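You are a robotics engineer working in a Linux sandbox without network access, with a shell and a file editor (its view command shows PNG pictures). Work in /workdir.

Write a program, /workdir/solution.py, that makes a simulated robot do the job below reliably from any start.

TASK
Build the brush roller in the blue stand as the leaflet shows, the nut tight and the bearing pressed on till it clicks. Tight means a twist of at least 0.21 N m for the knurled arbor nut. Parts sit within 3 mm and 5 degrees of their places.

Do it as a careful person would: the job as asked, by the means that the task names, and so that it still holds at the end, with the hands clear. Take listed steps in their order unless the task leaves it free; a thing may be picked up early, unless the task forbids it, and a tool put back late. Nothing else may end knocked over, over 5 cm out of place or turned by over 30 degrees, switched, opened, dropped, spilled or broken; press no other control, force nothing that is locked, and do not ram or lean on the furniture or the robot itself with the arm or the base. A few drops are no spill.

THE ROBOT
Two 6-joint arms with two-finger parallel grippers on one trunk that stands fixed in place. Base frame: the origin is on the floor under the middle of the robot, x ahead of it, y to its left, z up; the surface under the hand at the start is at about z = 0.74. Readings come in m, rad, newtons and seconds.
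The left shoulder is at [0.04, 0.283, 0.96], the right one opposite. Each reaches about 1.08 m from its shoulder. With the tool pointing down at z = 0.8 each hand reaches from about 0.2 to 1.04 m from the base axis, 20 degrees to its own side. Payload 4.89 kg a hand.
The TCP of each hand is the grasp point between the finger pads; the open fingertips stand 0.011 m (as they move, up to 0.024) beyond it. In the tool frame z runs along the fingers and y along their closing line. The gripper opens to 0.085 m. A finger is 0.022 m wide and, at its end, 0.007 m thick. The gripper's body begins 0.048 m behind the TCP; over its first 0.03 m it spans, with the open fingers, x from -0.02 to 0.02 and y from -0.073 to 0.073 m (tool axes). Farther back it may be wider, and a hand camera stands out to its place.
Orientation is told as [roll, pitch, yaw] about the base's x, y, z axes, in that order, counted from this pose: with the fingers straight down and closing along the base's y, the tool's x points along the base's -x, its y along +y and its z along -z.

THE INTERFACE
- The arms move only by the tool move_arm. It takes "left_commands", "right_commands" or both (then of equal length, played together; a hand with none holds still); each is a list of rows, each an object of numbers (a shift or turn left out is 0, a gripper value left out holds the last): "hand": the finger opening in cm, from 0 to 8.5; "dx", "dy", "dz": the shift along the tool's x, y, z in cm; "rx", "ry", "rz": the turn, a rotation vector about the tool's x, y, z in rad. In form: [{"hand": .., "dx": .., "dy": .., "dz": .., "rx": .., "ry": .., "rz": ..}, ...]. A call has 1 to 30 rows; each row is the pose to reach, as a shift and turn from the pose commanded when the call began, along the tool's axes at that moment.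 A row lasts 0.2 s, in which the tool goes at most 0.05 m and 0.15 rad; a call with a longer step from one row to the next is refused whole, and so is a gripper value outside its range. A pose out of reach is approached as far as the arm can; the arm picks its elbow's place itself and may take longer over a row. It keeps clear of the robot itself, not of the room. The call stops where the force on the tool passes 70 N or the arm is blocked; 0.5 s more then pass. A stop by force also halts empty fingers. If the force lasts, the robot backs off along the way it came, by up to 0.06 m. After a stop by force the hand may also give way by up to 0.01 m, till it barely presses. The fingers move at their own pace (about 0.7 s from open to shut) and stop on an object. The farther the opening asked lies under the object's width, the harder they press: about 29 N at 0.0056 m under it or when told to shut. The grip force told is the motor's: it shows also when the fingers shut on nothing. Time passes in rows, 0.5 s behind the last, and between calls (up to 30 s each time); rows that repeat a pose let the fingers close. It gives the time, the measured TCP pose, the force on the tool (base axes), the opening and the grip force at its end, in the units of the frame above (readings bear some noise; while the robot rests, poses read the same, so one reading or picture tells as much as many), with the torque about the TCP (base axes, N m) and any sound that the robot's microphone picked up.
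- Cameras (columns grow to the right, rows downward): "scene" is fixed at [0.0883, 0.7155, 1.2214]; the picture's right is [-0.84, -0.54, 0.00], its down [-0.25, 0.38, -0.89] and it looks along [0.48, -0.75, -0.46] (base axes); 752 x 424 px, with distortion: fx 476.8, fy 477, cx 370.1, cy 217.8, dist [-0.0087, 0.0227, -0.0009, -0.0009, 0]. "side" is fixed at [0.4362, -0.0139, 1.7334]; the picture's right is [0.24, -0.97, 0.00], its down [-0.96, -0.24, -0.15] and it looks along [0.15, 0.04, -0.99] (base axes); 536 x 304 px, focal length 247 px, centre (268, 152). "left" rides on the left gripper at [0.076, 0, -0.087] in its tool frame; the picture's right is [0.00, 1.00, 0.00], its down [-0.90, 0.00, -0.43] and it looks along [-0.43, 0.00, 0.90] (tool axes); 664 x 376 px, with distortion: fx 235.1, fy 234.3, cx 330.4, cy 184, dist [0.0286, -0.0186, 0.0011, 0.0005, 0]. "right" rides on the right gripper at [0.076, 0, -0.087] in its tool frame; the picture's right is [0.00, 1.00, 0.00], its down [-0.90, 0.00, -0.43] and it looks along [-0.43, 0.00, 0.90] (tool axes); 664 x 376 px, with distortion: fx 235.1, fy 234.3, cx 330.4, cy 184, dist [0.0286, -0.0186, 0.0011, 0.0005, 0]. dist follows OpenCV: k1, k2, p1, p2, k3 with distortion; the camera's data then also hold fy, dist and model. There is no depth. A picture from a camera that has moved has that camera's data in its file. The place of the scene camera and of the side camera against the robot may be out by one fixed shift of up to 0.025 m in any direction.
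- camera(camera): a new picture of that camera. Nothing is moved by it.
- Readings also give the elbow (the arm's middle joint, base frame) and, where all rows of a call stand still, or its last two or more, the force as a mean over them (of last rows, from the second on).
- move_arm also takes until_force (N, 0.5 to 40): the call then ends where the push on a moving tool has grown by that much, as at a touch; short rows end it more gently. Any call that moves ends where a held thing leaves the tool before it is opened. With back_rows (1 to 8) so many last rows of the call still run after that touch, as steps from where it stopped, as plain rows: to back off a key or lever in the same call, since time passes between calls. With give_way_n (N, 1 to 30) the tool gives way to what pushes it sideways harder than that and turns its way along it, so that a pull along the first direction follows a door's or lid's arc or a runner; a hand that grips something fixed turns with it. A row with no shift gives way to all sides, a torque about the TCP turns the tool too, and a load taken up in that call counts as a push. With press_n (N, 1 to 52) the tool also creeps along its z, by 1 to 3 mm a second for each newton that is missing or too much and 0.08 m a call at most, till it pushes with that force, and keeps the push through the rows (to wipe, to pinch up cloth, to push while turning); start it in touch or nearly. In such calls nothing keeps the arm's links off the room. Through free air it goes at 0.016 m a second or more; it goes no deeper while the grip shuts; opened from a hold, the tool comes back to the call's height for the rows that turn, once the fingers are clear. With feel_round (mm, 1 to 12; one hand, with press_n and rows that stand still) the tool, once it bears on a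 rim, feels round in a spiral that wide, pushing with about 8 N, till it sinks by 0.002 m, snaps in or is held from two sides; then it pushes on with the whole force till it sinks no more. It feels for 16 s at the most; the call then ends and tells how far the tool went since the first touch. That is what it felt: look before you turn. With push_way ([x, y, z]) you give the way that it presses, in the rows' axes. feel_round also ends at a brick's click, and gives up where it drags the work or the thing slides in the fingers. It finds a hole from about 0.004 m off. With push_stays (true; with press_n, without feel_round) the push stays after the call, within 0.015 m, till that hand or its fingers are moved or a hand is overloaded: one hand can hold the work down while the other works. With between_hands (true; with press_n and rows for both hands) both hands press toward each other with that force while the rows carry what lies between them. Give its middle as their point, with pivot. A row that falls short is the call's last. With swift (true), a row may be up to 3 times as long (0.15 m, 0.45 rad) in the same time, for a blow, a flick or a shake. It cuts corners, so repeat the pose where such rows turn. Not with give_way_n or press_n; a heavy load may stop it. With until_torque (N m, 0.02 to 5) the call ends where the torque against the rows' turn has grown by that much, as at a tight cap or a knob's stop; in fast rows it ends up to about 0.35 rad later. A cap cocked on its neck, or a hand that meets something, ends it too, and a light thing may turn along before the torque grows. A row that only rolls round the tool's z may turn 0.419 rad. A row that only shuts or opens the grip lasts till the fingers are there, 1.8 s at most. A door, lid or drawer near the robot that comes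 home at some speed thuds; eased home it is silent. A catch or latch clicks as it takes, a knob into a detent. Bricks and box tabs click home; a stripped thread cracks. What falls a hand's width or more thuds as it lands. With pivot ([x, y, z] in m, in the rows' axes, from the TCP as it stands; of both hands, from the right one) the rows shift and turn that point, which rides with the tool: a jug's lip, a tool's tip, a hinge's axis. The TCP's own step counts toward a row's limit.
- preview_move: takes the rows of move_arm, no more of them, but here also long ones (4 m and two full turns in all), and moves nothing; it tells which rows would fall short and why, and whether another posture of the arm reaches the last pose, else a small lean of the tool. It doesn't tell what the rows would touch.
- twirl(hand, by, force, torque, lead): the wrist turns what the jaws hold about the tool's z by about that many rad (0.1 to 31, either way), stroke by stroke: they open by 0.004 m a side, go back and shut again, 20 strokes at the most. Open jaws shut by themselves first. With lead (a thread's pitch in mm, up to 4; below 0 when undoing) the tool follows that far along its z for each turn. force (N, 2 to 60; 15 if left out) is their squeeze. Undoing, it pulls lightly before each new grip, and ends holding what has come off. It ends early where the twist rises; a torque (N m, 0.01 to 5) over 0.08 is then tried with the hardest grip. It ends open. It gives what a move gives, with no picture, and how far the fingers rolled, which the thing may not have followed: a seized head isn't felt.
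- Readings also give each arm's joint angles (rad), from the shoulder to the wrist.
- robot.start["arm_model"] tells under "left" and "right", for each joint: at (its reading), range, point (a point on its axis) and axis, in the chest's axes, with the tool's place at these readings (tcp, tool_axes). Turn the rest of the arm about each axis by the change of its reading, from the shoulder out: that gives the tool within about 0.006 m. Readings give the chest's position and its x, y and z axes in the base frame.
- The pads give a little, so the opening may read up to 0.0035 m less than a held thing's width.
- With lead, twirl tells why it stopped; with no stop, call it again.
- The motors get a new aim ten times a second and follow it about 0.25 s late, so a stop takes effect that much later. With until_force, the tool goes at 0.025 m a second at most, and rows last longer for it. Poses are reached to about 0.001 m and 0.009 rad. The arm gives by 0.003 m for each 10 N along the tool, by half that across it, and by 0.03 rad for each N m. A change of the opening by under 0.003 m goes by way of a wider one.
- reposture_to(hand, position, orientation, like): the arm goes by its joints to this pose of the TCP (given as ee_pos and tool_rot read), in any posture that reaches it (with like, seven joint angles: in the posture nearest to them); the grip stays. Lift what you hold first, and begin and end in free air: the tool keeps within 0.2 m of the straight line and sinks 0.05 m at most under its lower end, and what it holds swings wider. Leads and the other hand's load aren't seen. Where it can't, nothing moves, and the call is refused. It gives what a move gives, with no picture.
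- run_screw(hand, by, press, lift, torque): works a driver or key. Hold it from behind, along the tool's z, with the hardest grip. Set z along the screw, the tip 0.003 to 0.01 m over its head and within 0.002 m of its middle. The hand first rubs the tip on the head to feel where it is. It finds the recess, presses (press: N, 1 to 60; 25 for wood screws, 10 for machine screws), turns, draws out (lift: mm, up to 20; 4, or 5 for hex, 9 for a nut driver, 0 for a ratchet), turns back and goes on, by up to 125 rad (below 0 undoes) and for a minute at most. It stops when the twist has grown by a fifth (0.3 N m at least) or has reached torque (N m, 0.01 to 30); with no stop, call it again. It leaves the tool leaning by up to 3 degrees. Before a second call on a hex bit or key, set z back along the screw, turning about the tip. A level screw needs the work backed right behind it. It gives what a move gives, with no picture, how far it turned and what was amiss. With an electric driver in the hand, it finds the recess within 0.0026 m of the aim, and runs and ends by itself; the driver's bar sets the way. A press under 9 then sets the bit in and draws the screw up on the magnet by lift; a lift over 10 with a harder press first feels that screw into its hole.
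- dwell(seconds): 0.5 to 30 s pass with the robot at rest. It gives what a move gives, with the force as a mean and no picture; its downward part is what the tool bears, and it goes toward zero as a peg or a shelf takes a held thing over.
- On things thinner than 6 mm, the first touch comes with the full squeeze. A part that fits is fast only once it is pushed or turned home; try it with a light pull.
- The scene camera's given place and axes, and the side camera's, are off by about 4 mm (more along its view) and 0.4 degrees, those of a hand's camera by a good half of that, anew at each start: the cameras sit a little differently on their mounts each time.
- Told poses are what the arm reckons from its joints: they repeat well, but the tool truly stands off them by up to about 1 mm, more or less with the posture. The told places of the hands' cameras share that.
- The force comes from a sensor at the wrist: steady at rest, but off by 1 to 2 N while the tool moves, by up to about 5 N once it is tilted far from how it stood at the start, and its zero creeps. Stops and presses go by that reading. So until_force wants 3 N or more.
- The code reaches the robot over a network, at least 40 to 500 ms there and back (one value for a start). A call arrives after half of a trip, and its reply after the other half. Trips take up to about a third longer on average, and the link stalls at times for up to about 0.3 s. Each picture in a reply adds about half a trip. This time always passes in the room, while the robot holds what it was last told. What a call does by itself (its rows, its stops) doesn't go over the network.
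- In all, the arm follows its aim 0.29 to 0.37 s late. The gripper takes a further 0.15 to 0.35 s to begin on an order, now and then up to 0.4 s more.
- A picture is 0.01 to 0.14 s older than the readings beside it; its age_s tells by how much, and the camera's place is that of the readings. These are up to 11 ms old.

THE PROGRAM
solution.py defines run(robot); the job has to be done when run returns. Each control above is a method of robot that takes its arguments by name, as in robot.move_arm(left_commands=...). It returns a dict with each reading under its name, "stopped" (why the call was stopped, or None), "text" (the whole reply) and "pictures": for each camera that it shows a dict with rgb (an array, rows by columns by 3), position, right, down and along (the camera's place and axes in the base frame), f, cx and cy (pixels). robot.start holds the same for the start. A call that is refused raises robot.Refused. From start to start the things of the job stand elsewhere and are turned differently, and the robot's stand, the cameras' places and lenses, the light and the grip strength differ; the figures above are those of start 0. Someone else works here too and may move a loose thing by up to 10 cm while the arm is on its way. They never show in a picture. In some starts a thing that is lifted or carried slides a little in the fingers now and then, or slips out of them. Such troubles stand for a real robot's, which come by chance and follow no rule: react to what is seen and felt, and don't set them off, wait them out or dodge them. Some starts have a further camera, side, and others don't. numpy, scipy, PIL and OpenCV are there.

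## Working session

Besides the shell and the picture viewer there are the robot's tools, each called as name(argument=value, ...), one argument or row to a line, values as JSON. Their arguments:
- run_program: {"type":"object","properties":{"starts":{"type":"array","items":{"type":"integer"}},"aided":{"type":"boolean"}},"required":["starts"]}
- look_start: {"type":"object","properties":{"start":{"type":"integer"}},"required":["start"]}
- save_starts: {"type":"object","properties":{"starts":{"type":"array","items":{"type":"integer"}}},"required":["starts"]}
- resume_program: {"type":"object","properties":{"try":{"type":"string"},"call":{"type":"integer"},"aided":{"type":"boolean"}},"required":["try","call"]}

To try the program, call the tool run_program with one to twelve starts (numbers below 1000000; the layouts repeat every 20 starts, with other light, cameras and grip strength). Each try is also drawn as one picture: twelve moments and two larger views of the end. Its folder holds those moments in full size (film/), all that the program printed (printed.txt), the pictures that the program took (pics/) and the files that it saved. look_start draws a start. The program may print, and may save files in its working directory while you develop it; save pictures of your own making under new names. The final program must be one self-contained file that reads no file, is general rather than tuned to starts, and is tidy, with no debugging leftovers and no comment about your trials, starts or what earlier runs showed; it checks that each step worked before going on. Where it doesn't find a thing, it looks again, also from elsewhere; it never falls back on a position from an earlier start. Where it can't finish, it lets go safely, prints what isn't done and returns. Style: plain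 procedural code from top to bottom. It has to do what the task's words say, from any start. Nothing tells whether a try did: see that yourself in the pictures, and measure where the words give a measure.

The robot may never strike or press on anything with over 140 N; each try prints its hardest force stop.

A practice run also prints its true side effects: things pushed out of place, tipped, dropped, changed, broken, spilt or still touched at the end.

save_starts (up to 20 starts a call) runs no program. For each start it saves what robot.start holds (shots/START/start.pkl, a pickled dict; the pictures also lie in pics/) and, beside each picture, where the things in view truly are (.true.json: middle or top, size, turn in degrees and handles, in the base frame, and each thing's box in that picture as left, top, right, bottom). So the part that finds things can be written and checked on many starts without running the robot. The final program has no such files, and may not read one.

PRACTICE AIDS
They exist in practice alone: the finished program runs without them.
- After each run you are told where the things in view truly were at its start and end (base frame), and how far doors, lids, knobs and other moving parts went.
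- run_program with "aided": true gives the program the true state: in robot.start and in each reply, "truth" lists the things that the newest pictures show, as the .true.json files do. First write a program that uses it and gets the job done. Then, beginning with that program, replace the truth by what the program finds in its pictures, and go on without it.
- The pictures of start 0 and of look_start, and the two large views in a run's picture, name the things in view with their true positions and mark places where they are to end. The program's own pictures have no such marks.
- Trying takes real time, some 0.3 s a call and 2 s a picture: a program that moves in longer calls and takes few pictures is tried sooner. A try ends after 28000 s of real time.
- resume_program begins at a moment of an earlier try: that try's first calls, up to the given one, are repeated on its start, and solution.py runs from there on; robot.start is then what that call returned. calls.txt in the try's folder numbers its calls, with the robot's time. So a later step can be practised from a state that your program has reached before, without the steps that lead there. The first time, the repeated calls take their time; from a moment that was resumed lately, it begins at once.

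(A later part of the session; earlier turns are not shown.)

```bash
cd /workdir && sed -n 760,1300p dev/main.py
```

```text
        return False
    move(arm, arm['place'], opening=0.045, hold=0)
    move(arm, place + (ARBOR + 0.035) * UP)
    move(arm, place + GRIP * UP, step=0.005, until_force=6)
    place, _, sharpness = fit([look(arm)], 'arbor', place, LEVEL, (0.005, 0.005, 0.006))
    if sharpness < 2.4:
        return False
    move(arm, place + GRIP * UP)
    set_fingers(arm, 0.0)
    if not holds(arm, SHAFT):
        set_fingers(arm, 0.045)
        return False
    if apart(place, job['holder']) < 0.015:
        job['holder'] = at_height(place, TABLE + HOLDER)
    arm['load'] = dict(held=in_hand(arm, place, LEVEL), home=place, width=SHAFT)
    move(arm, arm['place'] + 0.07 * UP, step=0.012)
    return holds(arm, SHAFT)


def sink_arbor(arm, held, socket):
    """Sets the foot on the socket and turns it under a light push till the square drops in. Returns whether it did."""
    rim = TABLE + BLOCK[2]
    bring(arm, held, at_height(socket, rim + 0.005), step=0.02)
    bring(arm, held, at_height(socket, rim - 0.008), step=0.002, until_force=4)
    for yaw in np.arange(0, -1.8, -0.065):
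        foot = from_hand(arm, held)[0]
        if foot[2] < rim - 0.005 or not holds(arm, SHAFT):
            break
        bring(arm, held, at_height(socket, foot[2]), yaw, hold=3, press_n=6)
    if from_hand(arm, held)[0][2] < rim - 0.003:
        move(arm, arm['place'], hold=14, press_n=8)
    return from_hand(arm, held)[0][2] < FOOT + 0.012


def seat_arbor(job, arm):
    """Carries the arbor to the stand, measures both in one picture and sinks it in. Returns whether it sits there."""
    for _ in range(3):
        held = arm['load']['held']
        for spot in (arm['place'], arm['stand'] + [0.06, 0, 0]):
            move(arm, at_height(spot, TABLE + BLOCK[2] + 0.025 + held[0][2]), DOWN, step=0.012, hold=2)
            if not holds(arm, SHAFT):
                return False
        view = look(arm)
        socket = fit([view], 'stand', arm['stand'], job['stand'][1], (0.002, 0.002, 0))[0]
        *steady, sharpness = fit([view], 'arbor', *from_hand(arm, held), (0.004, 0.001, 0.008))
        foot, tilted, best = fit([view], 'arbor', *steady, (0.012, 0, 0.003), (0, 0.08, 0))
        held = in_hand(arm, *((foot + [0.002, 0, 0], tilted @ turned(pitch=-0.015)) if best > 1.07 * sharpness else steady))
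        arm['load']['held'] = held
        if sink_arbor(arm, held, socket):
            set_fingers(arm, 0.05)
            arm['load'] = None
            travel(arm, arm['stand'])
            view, foot = look(arm), at_height(arm['stand'], FOOT)
            seated, perched = (fit([view], 'arbor', foot + lift * UP, LEVEL, (0.001, 0.001, 0))[2] for lift in (0.0, SQUARE))
            return seated > max(2.4, perched)
        if not holds(arm, SHAFT):
            break
    return False


def find_arbor(job, arm):
    """Looks for the arbor under the hand and then all over the table. Returns its place and, if it lies, its heading."""
    move(arm, within_reach(arm, at_height(arm['place'], HIGH)), step=0.035)
    lost, on_table = arm['place'], ring_mean(unknown_ground(job), 0, 0.05) < 0.1
    for lookouts in (round_about(lost, HIGH, 0.1), round_about(lost + [0.03, 0, 0], HIGH, 0.15), *LOOKOUTS):
        near = lost
        for _ in range(2):
            views = survey(job, lookouts)
            found = find_standing_arbor(views, near) or find_lying_arbor(views, on_table)
            if not found:
                break
            for view in views:
                take_in(job, view)
            near = found[0]
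            lookouts = round_about(near, HIGH - 0.04, 0.06)
        if found:
            return found
    raise RuntimeError('the arbor got away and was not found')


def pick_up_lying(job, arm, middle, heading):
    """Grips the lying arbor across its shaft, so that it can be set down on its foot."""
    frame, along = turned(yaw=heading + np.pi) @ DOWN, turned(yaw=heading)[:, 0]
    foot, things = middle - ARBOR / 2 * along, obstacles(job, middle)
    spots = [at_height(foot + far * along, TABLE + 0.002 + finger_reach(SHAFT)) for far in (0.11, 0.1, 0.12, 0.09, 0.08)]
    spot = max(spots, key=lambda spot: min(clearance(things, spot, frame, 0.034), 0.004))
    travel(arm, spot, opening=0.034)
    turn_to(arm, heading + np.pi)
    move(arm, spot + 0.06 * UP, frame, step=0.03)
    if move(arm, spot, step=0.004, until_force=6):
        # A finger has landed on something beside the arbor: roll it clear of that first.
        spot = max(spot + frame[:, 1] * [[0.025], [-0.025]], key=lambda spot: clearance(things, spot, frame, 0.034))
        move(arm, at_height(spot, arm['place'][2] + 0.001), step=0.004, until_force=6)
        move(arm, spot, step=0.004, until_force=6)
    set_fingers(arm, 0.0)
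    if holds(arm, SHAFT):
        # Its collar keeps the foot a little higher than the top.
        held = in_hand(arm, foot + 0.005 * UP, LEVEL)[0] * [1, 0, 1], DOWN @ turned(pitch=-np.pi / 2 - 0.055)
        arm['load'] = dict(held=held, home=bare_spot(job, arm), width=SHAFT)
        move(arm, arm['place'] + 0.06 * UP, step=0.012)
    else:
        set_fingers(arm, 0.034)


def set_arbor(job):
    place, heading = job['holder'], None
    for _ in range(8):
        arm = arm_for(job, place)
        if heading is not None:
            pick_up_lying(job, arm, place, heading)
        elif grip_arbor(job, arm, place) and seat_arbor(job, arm):
            job['stack'] = FOOT + COLLAR
            return
        set_down(arm)
        place, heading = find_arbor(job, arm)
    raise RuntimeError('the arbor did not go into the stand')


# ---------------------------------------------------------------- the rings

def grip_part(job, arm, part):
    """Goes down on a part, looking again on the way, and lifts it. Returns whether it is in the hand."""
    kind, place = part['kind'], part['place']
    width = 2 * PARTS[kind]['radius']
    grip_height = TABLE + 0.002 + finger_reach(width)
    for opening in (width + 0.014, width + 0.007):
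        yaw, gap = clear_yaw(job, arm, at_height(place, grip_height), opening)
        if gap > 0.002:
            break
    if gap < -0.004 or apart(within_reach(arm, at_height(place, grip_height)), place) > 0.012:
        return False
    turn_to(arm, yaw)
    frame = turned(yaw=yaw) @ DOWN
    for z, how in ((grip_height + 0.045, dict(step=0.035)), (grip_height, dict(step=0.005, until_force=7))):
        stopped = move(arm, at_height(place, z), frame, opening, **how)
        view, before = look(arm), place
        place, _, sharpness = fit([view], kind, place, LEVEL, (0.009, 0.009, 0))
        if stopped or apart(place, before) > 0.005 or unlikeness(view, kind, place, sharpness) > 12:
            return False
    if apart(place, arm['place']) > 0.001:
        move(arm, at_height(place, grip_height), frame)
    set_fingers(arm, 0.0)
    if not holds(arm, width):
        set_fingers(arm, opening)
        return False
    held_place, _ = in_hand(arm, place, LEVEL)
    arm['load'] = dict(held=(held_place * [1, 0, 1], DOWN), home=place, width=width)
    rise(arm)
    return True


def roomiest_grip(job, arm, kind, middle, axis):
    """The hand's pose, leaning if need be, with most room to close on the ring's level diameter, and that room."""
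    radius, height, stand = PARTS[kind]['radius'], PARTS[kind]['height'], job['stand'][0]
    things = obstacles(job, middle)
    things = things[things[:, 2] > middle[2] - abs(axis[2]) * height / 2 - np.hypot(*axis[:2]) * radius + 0.005]
    grips, tried = [], [frame for place, frame in job['misgrips'] if apart(place, middle) < 0.02]
    for yaw in yaw_of(arm['frame']) - wrist(arm) + np.linspace(-2.8, 2.8, 57):
        for frame in (turned(pitch=lean, yaw=yaw) @ DOWN for lean in np.linspace(-0.6, 0.6, 9)):
            over_roller = apart(middle - 0.2 * frame[:, 2], stand) < min(0.12, apart(middle, stand) - 0.001)
            for aside in () if over_roller or abs(frame[:, 1] @ axis) > 0.12 else (0.0, -0.005, 0.005):
                place = middle + frame @ [aside, 0, 0.006 - finger_reach(2 * radius)]
                gap = clearance(things, place, frame, 2 * radius + 0.012)
                worth = min(gap, 0.005) + 0.02 * abs(frame[:, 2] @ axis) + 0.002 * frame[0, 2] - 0.3 * abs(aside)
                worth -= 0.004 * sum(np.abs(np.diag(frame.T @ old)).min() > 0.96 for old in tried)
                grips.append((worth, place, frame, gap))
    return max(grips, key=lambda grip: grip[0])[1:]


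def lay_aside(job, arm, kind, held):
    home = bare_spot(job, arm) + PARTS[kind]['height'] * UP
    job['parts'].append(dict(kind=kind, place=home, miss=0.0))
    arm['load'] = dict(held=held, home=home, width=2 * PARTS[kind]['radius'])
    set_down(arm)


def lay_flat(job, kind, middle, axis):
    """Picks up a ring that lies askew or in a corner, and lays it on bare table. Returns whether it got hold."""
    arm, width = arm_for(job, middle), 2 * PARTS[kind]['radius']
    job['parts'] = [part for part in job['parts'] if apart(part['place'], middle) > 0.018]
    travel(arm, middle, opening=width + 0.012)
    place, frame, gap = roomiest_grip(job, arm, kind, middle, axis)
    if gap < -0.008:
        return False
    above = place + frame[:, 2] / frame[2, 2] * (TRAVEL - place[2])
    turn_to(arm, yaw_of(frame))
    move(arm, above, frame)
    if move(arm, place, frame, step=0.005, until_force=5):
        move(arm, arm['place'] - 0.003 * frame[:, 2])
    if np.linalg.norm(arm['place'] - place) < 0.015:
        set_fingers(arm, 0.0)
    held = in_hand(arm, middle, LEVEL)[0] * [1, 0, 1], DOWN
    if not holds(arm, width) or move(arm, above, frame, step=0.005, until_force=12):
        move(arm, above, frame, width + 0.012, step=0.01)
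        job['misgrips'].append((place, frame))
        return False
    lay_aside(job, arm, kind, held)
    return True


def odd_spots(job, kind, views):
    """Places where something about as large as this part lies that is not accounted for, the likeliest first."""
    radius, from_stand, plate = PARTS[kind]['radius'], distance_to(job['stand'][0]), on_plate(job, MAP)
    odd = share_of_views(views, 0.012, lambda tint: ~np.where(plate, is_blue(tint), is_backdrop(tint)))
    odd *= beside_known(job, 0.003)
    open_ground = (ring_mean(under_large_things(job), 0, 0.012) < 0.01) & (from_stand < 0.55)
    score = ring_mean(odd * open_ground, 0, radius) - 0.7 * ring_mean(odd, radius + 0.006, radius + 0.02)
    # The edges and bolts of the stand and the holder look a little odd too.
    score[(from_stand < 0.09) | (distance_to(job['holder']) < 0.05)] *= 0.6
    return [at_height(MAP[cell], TABLE + 0.012) for cell in peaks(score, 0.1, 6)]


def rescue(job, kind, spots, least):
    """Looks closely at these spots for a ring of this kind, and lays the likeliest flat if it is alike enough."""
    found = []
    for rank, spot in enumerate(spots):
        views = survey(job, round_about(spot + [0.03, 0, 0], TRAVEL, 0.07))
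        views = [view for view in views if in_sight(view, spot) and not behind_roller(job, view, spot)]
        if len(views) > 1:
            likeness, middle, axis = find_askew(views, kind, spot)
            found.append((likeness - 0.15 * rank, middle, axis))
            if likeness > 3:
                break
    for likeness, middle, axis in sorted(found, key=lambda ring: -ring[0])[:2]:
        if likeness > least and lay_flat(job, kind, middle, axis):
            return


def fetch(job, kind):
    """Finds a loose part of this kind and returns the arm that has lifted it."""
    views, searches, failures = [], 0, 0
    while failures < 14:
        known = [part for part in job['parts'] if part['kind'] == kind]
        if not known:
            if searches == 12:
                break
            if searches % 4 < len(LOOKOUTS):
                for view in survey(job, LOOKOUTS[searches % 4]):
                    take_in(job, view)
                    views.append(view)
            else:
                rescue(job, kind, odd_spots(job, kind, views), 1.5)
                views = []
            searches += 1
            continue
        part = min(known, key=lambda part: part['miss'] + 10 * apart(part['place'], job['stand'][0]))
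        arm = arm_for(job, part['place'])
        travel(arm, part['place'] + [0.015, 0, 0], opening=0.085)
        here = [new for new in take_in(job, look(arm)) if new['kind'] == kind and apart(new['place'], part['place']) < 0.02]
        job['parts'] = [other for other in job['parts'] if all(other is not sought for sought in (part, *here))]
        failures += 1
        if here:
            move(arm, within_reach(arm, at_height(here[0]['place'], TRAVEL)), hold=0)
            if grip_part(job, arm, here[0]):
                return arm
            job['parts'].append(here[0])
            if failures % 3 == 0:
                rescue(job, kind, [here[0]['place']], 0.5)
    raise RuntimeError(f'the {kind} could not be picked up')


def arbor_top(arm, view):
    """Where the top of the arbor is in the stand, as this view has it."""
    return fit([view], 'tip', at_height(arm['stand'], FOOT), LEVEL, (0.003, 0.003, 0), step=0.0005)[0] + ARBOR * UP


def line_up(arm, kind):
    """Measures the held ring and the arbor's top in one picture and brings the ring just over it. Returns the top."""
    if holds(arm, arm['load']['width']):
        travel(arm, arm['stand'] + [0.045, 0, 0], TRAVEL + 0.005)
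    if not holds(arm, arm['load']['width']):
        return None
    view = look(arm)
    top = arbor_top(arm, view)
    place, frame = from_hand(arm, arm['load']['held'])
    steady, _, sharpness = fit([view], kind, place, frame, (0.001, 0.001, 0), step=0.0005)
    loose, tilted, best = fit([view], kind, place, frame, (0.008, 0.001, 0.008), (0, 0.36, 0))
    slid = best > 1.1 * sharpness or np.linalg.norm(steady - place) > 0.0014
    arm['load']['held'] = in_hand(arm, *((loose, tilted @ turned(pitch=0.035)) if slid else (steady, frame)))
    bring(arm, arm['load']['held'], top + (PARTS[kind]['height'] + 0.005) * UP, step=0.02)
    return top


def lower_onto(arm, kind, top, seat):
    """Lowers the ring down the arbor to its seat, or as far as it goes. Returns whether it is round the arbor."""
    held, height = arm['load']['held'], PARTS[kind]['height']
    goal = max(seat - 0.001, top[2] - PALM - held[0][2] - height)
    for force in (4, 9):
        bring(arm, held, at_height(top, goal + height), step=0.002, until_force=force)
        if not holds(arm, arm['load']['width']):
            return False
        if from_hand(arm, held)[0][2] - height > top[2] - 0.005:
            move(arm, arm['place'], hold=3, press_n=8, feel_round=4)
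            top = at_height(from_hand(arm, held)[0], top[2])
        elif from_hand(arm, held)[0][2] - height < goal + 0.004:
            break
    return from_hand(arm, held)[0][2] - height < top[2] - 0.009


def thread_on(arm, kind, seat):
    """Lets the held ring go on the arbor and says so. One that won't go on is put back, one that got away is left."""
    for _ in range(3):
        top = line_up(arm, kind)
        if top is None:
            break
        if lower_onto(arm, kind, top, seat):
            set_fingers(arm, arm['load']['width'] + 0.012)
            arm['load'] = None
            return True
    set_down(arm)
    return False


def shows_on_arbor(arm, kind, seat):
    """Backs off and looks whether a ring of this kind lies on the arbor at this height."""
    travel(arm, arm['stand'] - [0.03, 0, 0], opening=0.085)
    view, expected = look(arm), at_height(arm['stand'], seat + PARTS[kind]['height'])
    arm['top'] = arbor_top(arm, view)
    seated, lodged = (fit([view], kind, expected + lift * UP, LEVEL, (0, 0, 0.004))[2] for lift in (0.0, 0.011))
    face = tints_round(view, expected, 0.0115, np.pi, 4.0)
    brightness, redness, _ = face.mean(0)
    unlike_bare_steel = {'flange': brightness < -0.55, 'bearing': redness > 0.1}.get(kind, True)
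    return colour_miss(face, kind, 'face').mean() < 10 and unlike_bare_steel and lodged < max(1.2 * seated, 3.5)


def press_down(arm, shaft, lowest, force):
    """Straddles the arbor with the fingertips and pushes what sits on it down, at most to this height."""
    opening = shaft + 0.004
    travel(arm, arm['top'], opening=opening)
    goal = max(lowest + finger_reach(opening), arm['top'][2] - PALM)
    move(arm, at_height(arm['top'], goal), step=0.003, until_force=force)


def put_on(job, kind, *seats):
    """Gets a ring of this kind onto the arbor and down to one of these heights. Returns the arm that did it."""
    for _ in range(8):
        arm = fetch(job, kind)
        went_on = thread_on(arm, kind, seats[0])
        near = apart(arm['place'], arm['stand']) < 0.08
        if not went_on:
            take_in(job, look(arm))
        if near and any(shows_on_arbor(arm, kind, seat) for seat in seats):
            return arm
        if went_on:
            press_down(arm, SHAFT, seats[0] + PARTS[kind]['height'], 8)
            if shows_on_arbor(arm, kind, seats[0]):
                return arm
            raise RuntimeError(f'the {kind} does not sit in its place')
    raise RuntimeError(f'the {kind} did not go on')


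# ---------------------------------------------------------------- the nut and the bearing

def regrip_nut(arm, z, wrist_goal):
    """Lets go of the nut, turns the wrist back, centres the hand on the arbor and grips. Returns the idle torque."""
    set_fingers(arm, 0.045)
    roll(arm, wrist(arm) - wrist_goal)
    move(arm, at_height(arm['top'], z), turned(yaw=yaw_of(arm['frame'])) @ DOWN, step=0.015, hold=0)
    idle = reading(arm, 'ft_torque')[2]
    set_fingers(arm, 0.0)
    return idle


def bears_twist(arm):
    """Whether the nut stands a twist well over the one asked for."""
    set_fingers(arm, 0.045)
    roll(arm, wrist(arm) - 1.0)
    arm['reply'] = arm['robot'].twirl(hand=arm['name'], by=1.5, torque=1.2 * TIGHT, force=60)
    arm['place'], arm['frame'] = measured_pose(arm)
    return 'rose to the torque' in arm['reply']['text']


def screw_nut(arm, seat):
    """Runs the nut down stroke by stroke, then tightens it in small steps. Returns whether it is tight."""
    width = 2 * PARTS['nut']['radius']
    z, lowest = (level + 0.0025 + finger_reach(width) for level in (FOOT + THREAD, seat))
    travel(arm, arm['top'], opening=0.045)
    idle = []
    for _ in range(14):
        idle.append(regrip_nut(arm, z, 2.4))
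        if not holds(arm, width):
            return False
        sink = min(LEAD * 4.8 / (2 * np.pi), z - lowest)
        z -= sink
        if roll(arm, 4.8, sink, until_torque=0.1) and z < lowest + LEAD:
            break
    for stroke in range(7):
        idle.append(regrip_nut(arm, lowest, 1.0))
        for _ in range(12):
            roll(arm, 0.09, hold=2)
            firm = reading(arm, 'ft_torque')[2] - np.mean(idle) > 1.7 * TIGHT
            if firm:
                break
        if (firm or stroke >= 3) and bears_twist(arm):
            return True
    return False


def click_bearing(arm, seat):
    """Presses the bearing on, harder if need be. Returns whether it has clicked."""
    for force in (15, 25, 35):
        if not arm['clicked']:
            press_down(arm, STUB, seat + PARTS['bearing']['height'] - 0.025, force)
    return arm['clicked']


def pull_off(job, arm, kind, seat):
    """Tries the ring on the arbor with a light pull. Returns whether it has come off and is in the hand."""
    width, height = 2 * PARTS[kind]['radius'], PARTS[kind]['height']
    place = at_height(arm['top'], seat + 0.0025 + finger_reach(width))
    travel(arm, place, opening=width + 0.012)
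    move(arm, place, step=0.004, until_force=6)
    set_fingers(arm, 0.0)
    held = in_hand(arm, at_height(place, seat + height), LEVEL)[0] * [1, 0, 1], DOWN
    if holds(arm, width) and not move(arm, at_height(place, TRAVEL), step=0.002, until_force=5):
        arm['load'] = dict(held=held, home=bare_spot(job, arm) + height * UP, width=width)
        return True
    move(arm, place, opening=width + 0.012, step=0.01)
    return False


def turn_over(job, giver, kind):
    """Passes the held ring face to face to the other hand, which lays it on the table the other side up."""
    taker, width, height = other_arm(job, giver), 2 * PARTS[kind]['radius'], PARTS[kind]['height']
    face = (finger_reach(width) + 0.002 - height) * UP
    park(taker)
    park(giver)
    for arm, back, opening in ((giver, 0.0, None), (taker, 0.06, width + 0.014)):
        frame = Rotation.from_rotvec(-arm['side'] * np.pi / np.sqrt(8) * np.array([1, 1, 0])).as_matrix() @ DOWN
        move(arm, MEETING - frame @ (face + (height / 2 + back) * UP), frame, opening, step=0.025)
    if holds(giver, width):
        place, frame = from_hand(giver, giver['load']['held'])
        place = fit([look(taker)], kind, place, frame, (0.006, 0.006, 0))[0] - height * frame[:, 2]
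        move(taker, place - taker['frame'] @ (face + 0.03 * UP))
        if not move(taker, place - taker['frame'] @ face, step=0.004, until_force=5):
            set_fingers(taker, 0.0)
    free, holder = (giver, taker) if holds(taker, width) else (taker, giver)
    set_fingers(free, width + 0.014)
    move(free, free['place'] - 0.05 * free['frame'][:, 2], step=0.01)
    held, giver['load'] = (face, DOWN) if holder is taker else giver['load']['held'], None
    for arm in (free, holder):
        move(arm, arm['rest'], DOWN, step=0.025)
    lay_aside(job, holder, kind, held)


def fasten(job, kind, seats, make_fast):
    """Puts the nut or the bearing on and makes it fast. They take hold one side up only, and both sides look alike."""
    for _ in range(4):
        for arm in job['arms']:
            arm['clicked'] = False
        arm = put_on(job, kind, *seats)
        fast = make_fast(arm, seats[-1])
        set_fingers(arm, 0.05)
        if fast and shows_on_arbor(arm, kind, seats[-1]):
            return
        if not pull_off(job, arm, kind, seats[-1]):
            break
        turn_over(job, arm, kind)
    raise RuntimeError(f'the {kind} could not be made fast')


# ---------------------------------------------------------------- the job

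def build(job, step):
    if step == 'arbor':
        get_bearings(job)
        set_arbor(job)
        return
    if step == 'nut':
        fasten(job, step, (FOOT + THREAD, job['stack']), screw_nut)
    elif step == 'bearing':
        fasten(job, step, (FOOT + SHOULDER,), click_bearing)
    else:
        put_on(job, step, job['stack'])
    job['stack'] += PARTS[step]['height']


def run(robot):
    arms = [dict(robot=robot, name=name, side=side, reply=robot.start, rest=np.array([0.45, 0.45 * side, 1.06]),
                 mount=np.zeros(6), load=None, parked=False, clicked=False) for name, side in (('left', 1), ('right', -1))]
    for arm in arms:
        arm['place'], arm['frame'] = measured_pose(arm)
    job = dict(arms=arms, parts=[], misgrips=[], stack=None)
    to_do = ['arbor', *ORDER]
    try:
        while to_do:
            build(job, to_do[0])
            to_do.pop(0)
        print('The brush roller is built.')
    except (RuntimeError, robot.Refused) as trouble:
        print(f'Stopped: {trouble}. Not done: {", ".join(to_do)}.')
    for arm in arms:
        try:
            if arm['load'] or reading(arm, 'gripper_force') > 10:
                set_down(arm)
            park(arm)
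        except (RuntimeError, robot.Refused) as trouble:
            print(f'The {arm["name"]} hand could not be parked: {trouble}.')
```

```bash
cd /workdir && ls runs/030_start72 | head -30 && grep -n -i "stop" runs/030_start72/calls.txt | head -20; cat dev/exp_drop3.py; cat dev/more.py; cat dev/debug.py; cat dev/resume.py
```

```text
calls.txt
film
film.png
log.txt
pics
printed.txt
solution.py


_thread = thread_on
_fetch = fetch
_X = dict(job=None, rng=None, done=set(), n=0)
def fetch(job, kind):
    _X['job'] = job
    return _fetch(job, kind)
def thread_on(arm, kind, seat):
    job = _X['job']
    if _X['rng'] is None:
        _X['rng'] = np.random.default_rng(int(arm['robot'].start['pictures']['left']['rgb'].astype(int).sum()))
    rng = _X['rng']; key = (kind, round(seat, 3))
    if key in _X['done'] or not holds(arm, arm['load']['width']): return _thread(arm, kind, seat)
    _X['done'].add(key)
    if rng.random() > 0.45: return _thread(arm, kind, seat)
    r = PARTS[kind]['radius']; a = rng.uniform(0, 2 * np.pi); d = np.array([np.cos(a), np.sin(a), 0])
    if rng.random() < 0.45:
        aim = at_height(job['holder'] + d * rng.uniform(0.01, 0.035 + 0.5 * r), TABLE + 0.08); mode = 'holder'
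    else:
        stand, frame = job['stand']
        local = d / np.max(np.abs(d[:2]) / PLATE[:2])
        aim = at_height(stand + frame @ (local + d * rng.uniform(-0.004, 0.8 * r)), TABLE + 0.09); mode = 'plate'
    travel(arm, aim)
    yaw, gap = clear_yaw(job, arm, aim, 2 * r + 0.01)
    while gap < 0.004 and aim[2] < TRAVEL - 0.03:
        aim = aim + 0.02 * UP; yaw, gap = clear_yaw(job, arm, aim, 2 * r + 0.01)
    turn_to(arm, yaw); move(arm, aim, turned(yaw=yaw) @ DOWN, step=0.02, until_force=6)
    _p('DROP', kind, mode, _f(aim), 'stand', _f(arm['stand']), _f(job['stand'][1]), 'holder', _f(job['holder']))
    set_fingers(arm, 2 * r + 0.01); rise(arm); set_fingers(arm, 0.0)
    return _thread(arm, kind, seat)
MORE = 'seat_arbor find_arbor pick_up_lying set_down rescue lay_flat bears_twist turn_over lay_aside pull_off fasten click_bearing'.split(); MOREQ = 'find_lying_arbor find_standing_arbor find_askew roomiest_grip odd_spots bare_spot'.split()


# ================= DEBUG WRAPPER =================
import functools as _ft, time as _time, pickle as _pk
np.set_printoptions(precision=1, suppress=True, linewidth=220)
_log = open('log.txt', 'w', buffering=1)
_D = dict(depth=0, t=0, pic=0, truth=None, quiet=0)
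def _p(*a): print('%6.1f' % _D['t'], '  ' * _D['depth'], *a, file=_log)
def _f(x):
    if isinstance(x, np.ndarray):
        if x.shape == (3, 3): return 'R' + str(np.degrees(Rotation.from_matrix(x).as_euler('xyz')))
        return str(x * 1000) if x.size < 10 else '<arr>'
    if isinstance(x, dict): return x.get('name') or (x['kind'] + _f(x['place']) + '%.1f' % x['miss'] if 'kind' in x else '.')
    if isinstance(x, (list, tuple)): return '(' + ' '.join(_f(y) for y in x) + ')'
    if isinstance(x, (float, np.floating)): return '%.4g' % x
    return str(x)
def _wrap(name, enter=True, quiet=False):
    if name not in globals(): return
    fn = globals()[name]
    @_ft.wraps(fn)
    def w(*a, **k):
        if _D['quiet']: return fn(*a, **k)
        if enter: _p(name, _f([x for x in a if not isinstance(x, dict) or 'name' in x or 'kind' in x]))
        _D['depth'] += 1; _D['quiet'] += quiet
        try: r = fn(*a, **k)
        finally: _D['depth'] -= 1; _D['quiet'] -= quiet
        if not enter: _p(name, _f([x for x in a if not isinstance(x, dict)][:2]), '->', _f(r))
        elif r is not None: _p(name, '->', _f(r))
        return r
    globals()[name] = w
for _n in 'get_bearings calibrate confirm_arbor set_arbor grip_arbor sink_arbor fetch grip_part put_back line_up lower_onto thread_on shows_on_arbor press_down put_on put_on_nut put_on_bearing screw_nut survey'.split() + MORE: _wrap(_n)
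for _n in 'fit fit_mount find_stand find_holders take_in clear_yaw unlikeness'.split() + MOREQ: _wrap(_n, False, True)
class _Spy:
    def __init__(s, robot): s.r = robot; s.start = robot.start; s.Refused = robot.Refused; s.n = 0
    def __getattr__(s, name):
        def call(**k):
            s.n += 1
            r = getattr(s.r, name)(**k)
            if name == 'camera':
                _p('#%d PIC' % s.n, k['camera'])
                T = r.get('truth')
                if T:
                    old = _D['truth'] or []
                    for t in T:
                        key = (t['name'], tuple(t['centre']), t['tilt'], t['yaw'] // 8)
                        if key not in old and t['name'] != 'leaflet': _p('     TRUTH', t['name'], t['centre'], 'yaw', t['yaw'], 'tilt', t['tilt'], t['foot_top_z']); old.append(key)
                    _D['truth'] = old
            elif 'time' in r:
                _D['t'] = r['time']
                h = 'left' if 'left_commands' in k else 'right' if 'right_commands' in k else k.get('hand', _D.get('h', 'left')); _D['h'] = h
                extra = [l for l in r['text'].split('\n') if l.strip() and not l.startswith(('left', 'right', 'chest', 'time', 'truth'))]
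                _p('#%d' % s.n, name[:5], h[0], np.array(r[h + '_ee_pos']) * 1000, np.degrees(r[h + '_tool_rot']), 'F', np.array(r[h + '_contact_force']), 'Tz', r[h + '_ft_torque'][2], 'w %.1f' % (r[h + '_gripper_width'] * 1000), r[h + '_gripper_force'], {a: b for a, b in k.items() if 'commands' not in a} or '', ' | '.join(e[:330] for e in extra))
            return r
        return call
_run = run
def run(robot):
    _run(_Spy(robot))
    print('sim time', _D['t'])
"""usage: resume.py RUN NRINGS_ON EXPFILE -> solution.py with job state from the run's log"""
import sys,re; sys.path.insert(0,'/workdir/dev')
from runlog import nums
run,n,exp=sys.argv[1],int(sys.argv[2]),sys.argv[3]
L=open(f'/workdir/runs/{run}/log.txt').read().split('\n'); S={}
for l in L:
    m=re.search(r'calibrate \((\w+)\)',l)
    if m: cam=m[1]
    if 'fit_mount' in l:
        v=re.findall(r'\[([^\]]*)\]',l.split('->')[1]); S[cam]=(list(map(float,nums(v[0])/1000)),list(map(float,nums(v[1])/1000))); yaw=float(nums(v[2])[2])
    if 'confirm_arbor ->' in l and 'holder' not in S and 'None' not in l: S['holder']=list(map(float,nums(l.split('->')[1])/1000))
pre=f'''

def resumed(robot, look_round=True):
    S = {S!r}
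    arms = [dict(robot=robot, name=name, side=side, reply=robot.start, rest=np.array([0.45, 0.45 * side, 1.06]), mount=np.array(S[name][0]), stand=np.array(S[name][1]), load=None, parked=False, clicked=False)
            for name, side in (('left', 1), ('right', -1))]
    for arm in arms:
        arm['place'], arm['frame'] = measured_pose(arm)
    job = dict(arms=arms, parts=[], stack=FOOT + COLLAR + sum(PARTS[k]['height'] for k in ORDER[:{n}]), holder=np.array(S['holder']),
               stand=(arms[0]['stand'], turned(yaw=np.radians({yaw}))), bare=np.zeros(MAP.shape[:2], bool))
    if look_round:
        for view in survey(job, LOOKOUTS[0]): take_in(job, view)
    return job
'''
open('/workdir/solution.py','w').write(open('/workdir/dev/main.py').read()+pre+open(exp).read()+'\n'+open('/workdir/dev/more.py').read()+open('/workdir/dev/debug.py').read())
```

```bash
cd /workdir && grep -n "grip_part\|clear_yaw\|force" runs/030_start72/log.txt | tail -60 | cut -c1-260; tail -20 runs/030_start72/printed.txt
```

```text
890: 922.0          #459 move_ r [ 872.1 -419.9  765.2] [0.  0.3 1.7] F [0.5 0.  0.8] Tz -0.01 w 47.3 0.1 {'until_force': 7} 
896: 926.1        grip_part -> True
900: 929.0        clear_yaw ([687.3  10.7 830. ] 0.043) -> (-2.065 0.003529)
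901: 929.0        clear_yaw ([687.3  10.7 850. ] 0.043) -> (-2.365 0.01816)
903: 938.2        #465 move_ r [688.2   9.2 850.4] [   0.1    0.1 -135.3] F [0.6 0.3 1.3] Tz 0.01 w 0.0 14.9 {'until_force': 6} 
936: 957.6        grip_part (right nut[ 776.7 -208.3  754. ]0.8)
937: 957.6          clear_yaw ([ 776.7 -208.3  765.5] 0.047) -> (0.006984 0.08985)
942: 963.1          #482 move_ r [ 776.9 -208.3  765.4] [-0.1 -0.1  0.4] F [0.8 0.5 0.9] Tz -0.02 w 47.3 0.1 {'until_force': 7} 
948: 967.9        grip_part -> True
961: 976.0          #489 move_ r [649.5 -49.8 941.4] [ 0.1  0.2 -0.1] F [0.5 0.5 1. ] Tz -0.01 w 32.1 20.8 {'until_force': 4} stopped in row 17 (right hand): the force on the tool changed by as much as was asked; the commanded pose now lies on the row's line, 
1084:1183.7        #601 twirl r [649.9 -49.5 930.8] [ 0.   0.  61.2] F [ 0.8  0.4 -0.2] Tz 0.0 w 49.7 0.1 {'hand': 'right', 'by': 1.5, 'torque': 0.252, 'force': 60} fingers rolled: 0.279 | strokes: 2 | stopped: the twist at the wrist rose to the torque asked f
1110:1193.4        grip_part (right bearing[ 504.7 -125.   750. ]2.2)
1111:1193.4          clear_yaw ([ 504.7 -125.   765.6] 0.046) -> (0.032 0.08285)
1116:1198.8          #612 move_ r [ 504.1 -124.6  765.8] [0.3 0.2 1.8] F [1.  0.1 0.6] Tz -0.01 w 46.4 0.0 {'until_force': 7} 
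1122:1203.1        grip_part -> True
1126:1205.2        clear_yaw ([700.7 -46.8 830. ] 0.042) -> (3.15 -0.01649)
1127:1205.2        clear_yaw ([700.7 -46.8 850. ] 0.042) -> (3.15 -0.01649)
1128:1205.2        clear_yaw ([700.7 -46.8 870. ] 0.042) -> (3.15 0.002005)
1129:1205.2        clear_yaw ([700.7 -46.8 890. ] 0.042) -> (0.0501 0.009568)
1130:1210.2        #617 move_ r [700.6 -46.  890.4] [0.3 0.2 2.8] F [ 0.7  0.8 -0.1] Tz 0.01 w 30.8 20.3 {'until_force': 6} 
1171:1245.5        grip_part (right bearing[716.7 -45.7 750. ]3.5)
1172:1245.5          clear_yaw ([716.7 -45.7 765.6] 0.046) -> (3.14 -0.0005517)
1173:1245.5          clear_yaw ([716.7 -45.7 765.6] 0.039) -> (3.14 -0.0005517)
1175:1250.0          #640 move_ r [716.  -45.5 833.9] [  0.2  -0.6 179. ] F [0.2 0.4 4.9] Tz -0.02 w 39.2 0.0  stops so far: 1, the hardest at 70 N | stopped in row 6 (right hand): the force on the tool passed its limit at 70 N (the readings are from after the
1178:1250.0        grip_part -> False
1185:1258.5        grip_part (right bearing[717.  -45.3 750. ]3.1)
1186:1258.5          clear_yaw ([717.  -45.3 765.6] 0.046) -> (3.139 -0.0002128)
1187:1258.5          clear_yaw ([717.  -45.3 765.6] 0.039) -> (3.139 -0.0002128)
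1202:1264.6          #650 move_ r [718.5 -43.4 830.5] [   0.1   -2.6 -179.7] F [1.1 0.9 1. ] Tz -0.02 w 39.2 0.1 {'until_force': 7} stops so far: 1, the hardest at 70 N | stopped in row 3 (right hand): the force on the tool changed by as much as was asked; the
1205:1264.6        grip_part -> False
1212:1273.2        grip_part (right bearing[717.  -45.3 750. ]3.7)
1213:1273.2          clear_yaw ([717.  -45.3 765.6] 0.046) -> (3.141 -0.0002112)
1214:1273.2          clear_yaw ([717.  -45.3 765.6] 0.039) -> (3.141 -0.0002112)
1221:1279.3          #660 move_ r [718.6 -44.8 829. ] [  0.1  -3.2 179.8] F [0.9 0.4 1.4] Tz -0.01 w 39.7 0.1 {'until_force': 7} stops so far: 1, the hardest at 70 N | stopped in row 3 (right hand): the force on the tool changed by as much as was asked; the co
1224:1279.3        grip_part -> False
1246:1327.2            #677 move_ r [735.5 -46.4 873.3] [   0.1   -8.6 -179.9] F [0.9 0.6 0.4] Tz -0.01 w 43.5 0.1 {'until_force': 5} stops so far: 1, the hardest at 70 N
1247:1332.8            #678 move_ r [719.2 -46.1 763. ] [   0.    -8.5 -179.9] F [1.8 0.1 2. ] Tz -0.02 w 43.5 0.1 {'until_force': 5} stops so far: 1, the hardest at 70 N
1249:1340.0            #680 move_ r [735.6 -46.  873.9] [   0.    -8.5 -179.9] F [ 1.1  0.7 -0.2] Tz -0.01 w 31.6 20.6 {'until_force': 12} stops so far: 1, the hardest at 70 N
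1250:1345.7            #681 move_ r [752.  -46.2 984.1] [   0.    -8.5 -179.9] F [ 1.5  0.  -0.3] Tz -0.02 w 31.6 20.2 {'until_force': 12} stops so far: 1, the hardest at 70 N
1258:1362.3                #686 move_ r [ 469.6 -449.7  872.2] [-0.1  0.  -0.1] F [1.  0.7 0. ] Tz -0.02 w 31.6 20.5 {'until_force': 5} stops so far: 1, the hardest at 70 N
1259:1369.0                #687 move_ r [ 469.3 -449.9  764.4] [ 0.   0.  -0.1] F [1.2 0.4 0.7] Tz -0.01 w 31.6 21.4 {'until_force': 5} stops so far: 1, the hardest at 70 N | stopped in row 30 (right hand): the force on the tool changed by as much as was asked
1268:1377.9        grip_part (right bearing[ 468.7 -450.   750. ]2.1)
1269:1377.9          clear_yaw ([ 468.7 -450.   765.6] 0.046) -> (-0.00402 0.09849)
1274:1383.2          #696 move_ r [ 467.8 -449.6  766.3] [-0.1 -0.1 -0.1] F [1.3 0.4 0.8] Tz -0.02 w 45.9 0.1 {'until_force': 7} stops so far: 1, the hardest at 70 N
1280:1387.6        grip_part -> True
1293:1396.5          #703 move_ r [649.4 -50.1 946.7] [ 0.  -0.1 -0.1] F [1.4 0.8 0.4] Tz -0.02 w 31.6 20.4 {'until_force': 4} stops so far: 1, the hardest at 70 N
1310:1407.0        #709 move_ r [650.7 -49.5 955.5] [ 0.   0.  -0.1] F [0.4 0.2 1.7] Tz 0.0 w 15.9 0.2 {'until_force': 15} stops so far: 1, the hardest at 70 N | stopped in row 14 (right hand): the force on the tool changed by as much as was asked; the command
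1314:1413.1        #712 move_ r [650.5 -49.6 955.7] [ 0.  -0.2  0.4] F [0.6 0.  1.6] Tz -0.01 w 15.9 0.2 {'until_force': 25} stops so far: 1, the hardest at 70 N | stopped in row 16 (right hand): the force on the tool changed by as much as was asked; the comma
1318:1419.5        #715 move_ r [650.4 -49.  955.5] [-0.1 -0.1 -0.1] F [ 0.7 -0.2  3.7] Tz -0.02 w 13.5 1.8 {'until_force': 35} stops so far: 1, the hardest at 70 N | stopped in row 18 (right hand): the force on the tool changed by as much as was asked; the co
1324:1426.6      #719 move_ r [650.8 -50.5 948.2] [ 0.2  0.3 -0.1] F [1.2 0.7 0. ] Tz 0.0 w 44.3 0.0 {'until_force': 6} stops so far: 1, the hardest at 70 N
1326:1433.4      #721 move_ r [650.  -49.7 984.4] [ 0.2  0.3 -0.1] F [ 1.5  0.3 -0.3] Tz -0.02 w 31.3 20.7 {'until_force': 5} stops so far: 1, the hardest at 70 N
1337:1449.7      #727 move_ l [ 483.    14.9 1079.5] [-89.8 -45.1  44.7] F [-0.1 -0.9 -0.1] Tz 0.11 w 45.9 0.1 {'until_force': 5} stops so far: 1, the hardest at 70 N
1348:1474.6          #735 move_ l [469.4 450.  869.4] [0.3 0.  0.3] F [ 0.4 -1.3 -0.7] Tz -0.02 w 31.3 20.6 {'until_force': 5} stops so far: 1, the hardest at 70 N
1349:1481.1          #736 move_ l [469.9 449.9 765.6] [0.3 0.  0.3] F [ 1.1 -0.2 -0.1] Tz -0.01 w 31.3 20.5 {'until_force': 5} stops so far: 1, the hardest at 70 N | stopped in row 29 (left hand): the force on the tool changed by as much as was asked; the comm
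1360:1490.2        grip_part (left bearing[469.3 450.  750. ]0.7)
1361:1490.2          clear_yaw ([469.3 450.  765.6] 0.046) -> (0.005982 0.0789)
1366:1495.7          #745 move_ l [470.3 450.3 765.2] [-0.1  0.1  0.4] F [ 0.5 -0.6 -0.1] Tz -0.01 w 46.4 0.0 {'until_force': 7} stops so far: 1, the hardest at 70 N
1372:1500.0        grip_part -> True
1385:1509.4          #752 move_ l [648.2 -50.5 948.1] [ 0.  -0.2 -0.1] F [ 1.1 -0.5  0.6] Tz -0.01 w 30.8 20.5 {'until_force': 4} stops so far: 1, the hardest at 70 N | stopped in row 13 (left hand): the force on the tool changed by as much as was asked; the c
1402:1520.0        #758 move_ l [650.5 -49.6 956. ] [ 0.   0.  -0.1] F [ 0.1 -0.1  0.5] Tz -0.01 w 16.5 0.1 {'until_force': 15} heard: snap | stops so far: 1, the hardest at 70 N | stopped in row 14 (left hand): the force on the tool changed by as much as was 
The brush roller is built.
sim time 1528.5
```

```bash
cd /workdir && cat dev/t_nutrim.py; cat dev/runlog.py; cat dev/show.py; cat dev/t_odd6.py; grep -n "odd_spots\|rescue\|find_askew\|TRUTH.*nut" runs/030_start79/log.txt | cut -c1-260 | tail -60
```

```text
import sys; sys.path.insert(0,'/workdir/dev')
from runlog import *; from show import *; from main import *
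np.set_printoptions(precision=1,suppress=True,linewidth=200)
def closeviews(run,t0):
    L=open(f'/workdir/runs/{run}/log.txt').read().split('\n'); P={p['n']:p for p in pics(run)}
    i=next(i for i,l in enumerate(L) if 'find_askew' in l and abs(float(l.split()[0])-t0)<0.1)
    return [P[int(re.search(r'#(\d+)',l)[1])] for l in L[:i] if ' PIC ' in l][-4:]
ims=[]
for run,t0,kind,spot in (('026_start64',600.5,'nut',(.710,.236)),('026_start64',833.4,'nut',(.710,.236)),('026_start64',1093.7,'nut',(.706,.236)),('026_start74',848.1,'bearing',(.710,.194))):
    ps=closeviews(run,t0); views=[view(p) for p in ps]
    half, rough = PARTS[kind]['height'] / 2, []
    for tilt, count, step in ((0.0, 1, 0.0), (0.4, 6, np.pi / 3), (0.8, 10, np.pi / 5), (np.pi / 2, 8, np.pi / 8)):
        for frame in (turned(pitch=tilt, yaw=k * step) for k in range(count)):
            place = at_height(spot, TABLE + 0.017) + half * frame[:, 2]
            rough.append(fit(views, kind, place, frame, (0.012, 0.012, 0.012), step=0.002, rounds=1))
    print(run,t0); res=[]
    for place, frame, s0 in sorted(rough, key=lambda pose: -pose[2])[:6]+rough[-8:]:
        place, frame, s = fit(views, kind, place, frame, (0.002, 0.002, 0.002), (0.24, 0.24, 0), 0.002, 2)
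        print('  %.2f %.2f'%(s0,s),(place-half*frame[:,2])*1000,frame[:,2],np.array([stands_out(v,kind,place,frame) for v in views])); res.append((s,place,frame))
    s,p,f=max(res,key=lambda r:r[0])
    for q,v in zip(ps,views): ims.append(overlay(project,v,load(q)['rgb'],p+outline(kind,f.T@(v['eye']-p))@f.T,half=24,scale=7))
sheet(ims,4)
import re,glob,json,numpy as np,cv2,sys
sys.path.insert(0,'/workdir/dev')
import main as M
def nums(s): return np.array([float(x) for x in re.findall(r'-?\d+\.?\d*(?:e-?\d+)?',s)])
def pics(run):
    """yield dict(n, cam, file, mount, stand, ctx (stack of (name,args)), after (log lines until next call))"""
    L=open(f'/workdir/runs/{run}/log.txt').read().split('\n')
    files=sorted((f for f in glob.glob(f'/workdir/runs/{run}/pics/*.png') if not f.split('/')[-1].startswith('000')),key=lambda f:int(f.split('/')[-1].split('_')[0]))
    mount={'left':np.zeros(6),'right':np.zeros(6)}; stand={}; ctx=[]; i=0; cam=None
    for j,l in enumerate(L):
        if len(l)<8 or not re.match(r'\s*\d+\.\d ',l): continue
        body=l[7:]; depth=(len(body)-len(body.lstrip())-1)//2; body=body.strip()
        m=re.match(r'#(\d+) PIC (\w+)',body)
        if m:
            cam=m[2]; after=[]
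            for k in L[j+1:]:
                if '#' in k[:24]: break
                after.append(k[7:].strip())
            if i<len(files): yield dict(run=run,n=int(m[1]),cam=cam,file=files[i],mount=mount.get(cam),stand=stand.get(cam),ctx=[c for d,c in ctx if d<depth],after=after)
            i+=1
        elif body.startswith('fit_mount'):
            r=body.split('->')[1]; v=re.findall(r'\[([^\]]*)\]',r); mount[cam]=nums(v[0])/1000; stand[cam]=nums(v[1])/1000
        elif re.match(r'\w+ \(',body) and '->' not in body:
            ctx=[(d,c) for d,c in ctx if d<depth]+[(depth,body)]
def load(p):
    d=json.load(open(p['file'][:-4]+'.json')); d['rgb']=cv2.imread(p['file'])[:,:,::-1].copy(); return d
def view(p): return M.make_view(load(p),p['mount'])
import cv2,numpy as np
def overlay(project,view,rgb,pts,half=60,scale=5,centre=None,text=''):
    u=project(view,pts); c=np.round(u.reshape(-1,2).mean(0) if centre is None else centre).astype(int)
    hx,hy=(half,half) if np.isscalar(half) else half
    im=cv2.copyMakeBorder(rgb,300,300,300,300,0)[c[1]+300-hy:c[1]+300+hy,c[0]+300-hx:c[0]+300+hx]
    im=cv2.resize(im,None,fx=scale,fy=scale,interpolation=cv2.INTER_CUBIC)[:,:,::-1].copy()
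    for l in (u-(c-[hx,hy])+.5)*scale-.5:
        for q in l[::2]: cv2.circle(im,tuple(np.round(q).astype(int)),0 if scale<4 else 1,(0,255,0),-1)
    cv2.putText(im,text,(3,12),0,.4,(0,255,255),1)
    return im
def sheet(ims,cols,out='/tmp/m.png'):
    ims=list(ims)
    while len(ims)%cols: ims.append(np.zeros_like(ims[0]))
    cv2.imwrite(out,np.vstack([np.hstack(ims[i:i+cols]) for i in range(0,len(ims),cols)]))
import sys,pickle,time; sys.path.insert(0,'/workdir/dev')
from main import *
from runlog import *
from multiprocessing import Pool
cv2.setNumThreads(1)
np.set_printoptions(precision=0,suppress=True,linewidth=200)
C=[c for c in pickle.load(open('/tmp/cases3.pkl','rb')) if c['run'].startswith('022')]
def add(run,t0,kind,centre):
    L=open(f'/workdir/runs/{run}/log.txt').read().split('\n'); P={p['n']:p for p in pics(run)}
    i=next(i for i,l in enumerate(L) if 'odd_spots' in l and float(l.split()[0])>t0)
    D=[m for m in (re.search(r'DROP (.*?) (plate|holder) \[.*?\] stand \[(.*?)\] R\[(.*?)\] holder \[(.*?)\]',l) for l in L[:i]) if m][-1]
    n_on=sum('put_on -> ' in l for l in L[:i])
    job=dict(stand=(nums(D[3])/1000,turned(yaw=np.radians(nums(D[4])[2]))),holder=nums(D[5])/1000,stack=FOOT+COLLAR+sum(PARTS[k]['height'] for k in ORDER[:n_on]),parts=[],bare=np.zeros(MAP.shape[:2],bool))
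    C.append(dict(run=run,kind=kind,centre=np.array(centre),job=job,pics=[P[int(re.search(r'#(\d+)',l)[1])] for l in L[:i] if ' PIC ' in l][-16:]))
add('026_start64',580,'nut',(.708,.237)); add('026_start72',1300,'bearing',(.695,-.047)); add('026_start77',1000,'nut',(.576,.102)); add('026_start77',1200,'nut',(.576,.102))
add('026_start73',400,'flange',(.698,.058)); add('026_start74',800,'bearing',(.710,.194)); add('026_start76',900,'bearing',(.673,.072)); add('026_start78',300,'spacer',(.645,.282)); add('026_start61',550,'spacer',(.663,.160))
def f(k):
    c=C[k]; job=c['job']; kind=c['kind']; V=[view(p) for p in c['pics']]
    if 'woods' in c: job['bare']=np.any([without_specks(np.unpackbits(w)[:MAP[...,0].size].reshape(MAP.shape[:2]),0.018) for w in c['woods']],0)
    else:
        for v in V: take_in(job,v)
    job['parts']=[p for p in job['parts'] if apart(p['place'],c['centre'])>0.02]
    print(k,c['run'],kind,' '.join('*%s*'%((s-at_height(c['centre'],s[2]))[:2]*1000) if apart(s,c['centre'])<0.02 else str(s[:2]*1000) for s in odd_spots(job,kind,V)),flush=True)
    if c['run']=='026_start72':
        arm=dict(frame=DOWN,side=-1,name='right',reply={'right_joint angles':[0.0]})
        for w in (-0.5,0,0.5):
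            arm['reply']['right_joint angles']=[w]
            p,fr,g=roomiest_grip(job,arm,'bearing',np.array([.6946,-.0474,.7578]),np.array([-.02,.035,.999])); print('   grip',p*1000,np.degrees(yaw_of(fr)),fr[:,2]*100,g)
Pool(2).map(f,range(len(C)),1)
14:   4.2           TRUTH knurled arbor nut [0.556, -0.307, 0.747] yaw 31.0 tilt 0 [0.74, 0.754]
605: 534.9           TRUTH knurled arbor nut [0.543, 0.2, 0.756] yaw 4.0 tilt 40 [0.739, 0.772]
680: 603.8        rescue (nut ([540.3 200.  754. ]) 0.5)
693: 615.2          find_askew ((. . . .) nut) -> (3.323 [542.6 199.8 755.1] [-627.9   23.7  777.9])
715: 667.9             TRUTH knurled arbor nut [0.45, 0.45, 0.757] yaw 93.0 tilt 90 [0.734, 0.779]
739: 691.3        odd_spots (nut (. . . . . . . . . . . . . . . .)) -> ([550. 198. 752.] [988. -42. 752.] [686. 282. 752.] [634. 202. 752.] [640. 176. 752.] [642. 284. 752.])
740: 691.3        rescue (nut ([550. 198. 752.] [988. -42. 752.] [686. 282. 752.] [634. 202. 752.] [640. 176. 752.] [642. 284. 752.]) 1.5)
751: 705.8          find_askew ((. . . .) nut) -> (1.026 [552.7 181.7 762.2] [992.   39.9 119.7])
764: 731.2          find_askew ((. . .) nut) -> (2.376 [980.2 -52.5 761. ] [ 471.6  859.8 -196.1])
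775: 746.0          find_askew ((. . . .) nut) -> (1.756 [692.  298.  755.6] [996.8   0.  -79.9])
786: 763.0          find_askew ((. . .) nut) -> (0.6711 [624.3 202.1 742.4] [ -39.7  979.3 -198.6])
797: 777.3          find_askew ((. . .) nut) -> (0.7102 [640.7 160.  745.8] [ 992.8    0.  -119.7])
808: 790.9          find_askew ((. . . .) nut) -> (1.771 [654.7 286.1 750.3] [  0.  980.1 198.7])
880: 897.5        odd_spots (nut (. . . . . . . . . . . . . . . .)) -> ([986. -40. 752.] [686. 282. 752.] [638. 182. 752.] [626. 204. 752.] [642. 284. 752.] [642. 156. 752.])
881: 897.5        rescue (nut ([986. -40. 752.] [686. 282. 752.] [638. 182. 752.] [626. 204. 752.] [642. 284. 752.] [642. 156. 752.]) 1.5)
894: 921.0          find_askew ((. . .) nut) -> (2.334 [982.9 -57.1 755. ] [ 471.6  859.8 -196.1])
905: 935.4          find_askew ((. . . .) nut) -> (1.591 [678.  284.1 764.4] [   0.   980.1 -198.7])
916: 952.0          find_askew ((. . .) nut) -> (0.7159 [640.7 193.3 745.2] [ 992.8    0.  -119.7])
927: 966.0          find_askew ((. . .) nut) -> (0.7144 [618.6 201.5 742.4] [ -79.4  976.9 -198.5])
938: 979.8          find_askew ((. . . .) nut) -> (1.786 [654.7 286.1 751.6] [  0.  980.1 198.7])
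949: 996.5          find_askew ((. . .) nut) -> (0.7344 [640.  146.  741.6] [996.8   0.  -79.9])
1021:1101.1        odd_spots (nut (. . . . . . . . . . . . . . . .)) -> ([988. -40. 752.] [638. 182. 752.] [686. 282. 752.] [626. 204. 752.] [642. 286. 752.] [644. 156. 752.])
1022:1101.1        rescue (nut ([988. -40. 752.] [638. 182. 752.] [686. 282. 752.] [626. 204. 752.] [642. 286. 752.] [644. 156. 752.]) 1.5)
1035:1122.8          find_askew ((. . .) nut) -> (2.237 [990.3 -21.4 757.6] [113.4 859.7 498.1])
1046:1138.3          find_askew ((. . .) nut) -> (0.6957 [640.7 194.  745.2] [ 992.8    0.  -119.7])
1057:1152.8          find_askew ((. . . .) nut) -> (1.68 [692.  298.  758.2] [996.8   0.  -79.9])
1068:1170.6          find_askew ((. . .) nut) -> (0.7946 [632.7 203.5 746.4] [   0.   980.1 -198.7])
1079:1185.7          find_askew ((. . . .) nut) -> (1.581 [652.4 296.9 742.5] [ 193.5 -428.1  882.8])
1090:1203.1          find_askew ((. . . .) nut) -> (0.5731 [640.6 146.4 743.2] [ 992.6   30.8 -117.1])
```

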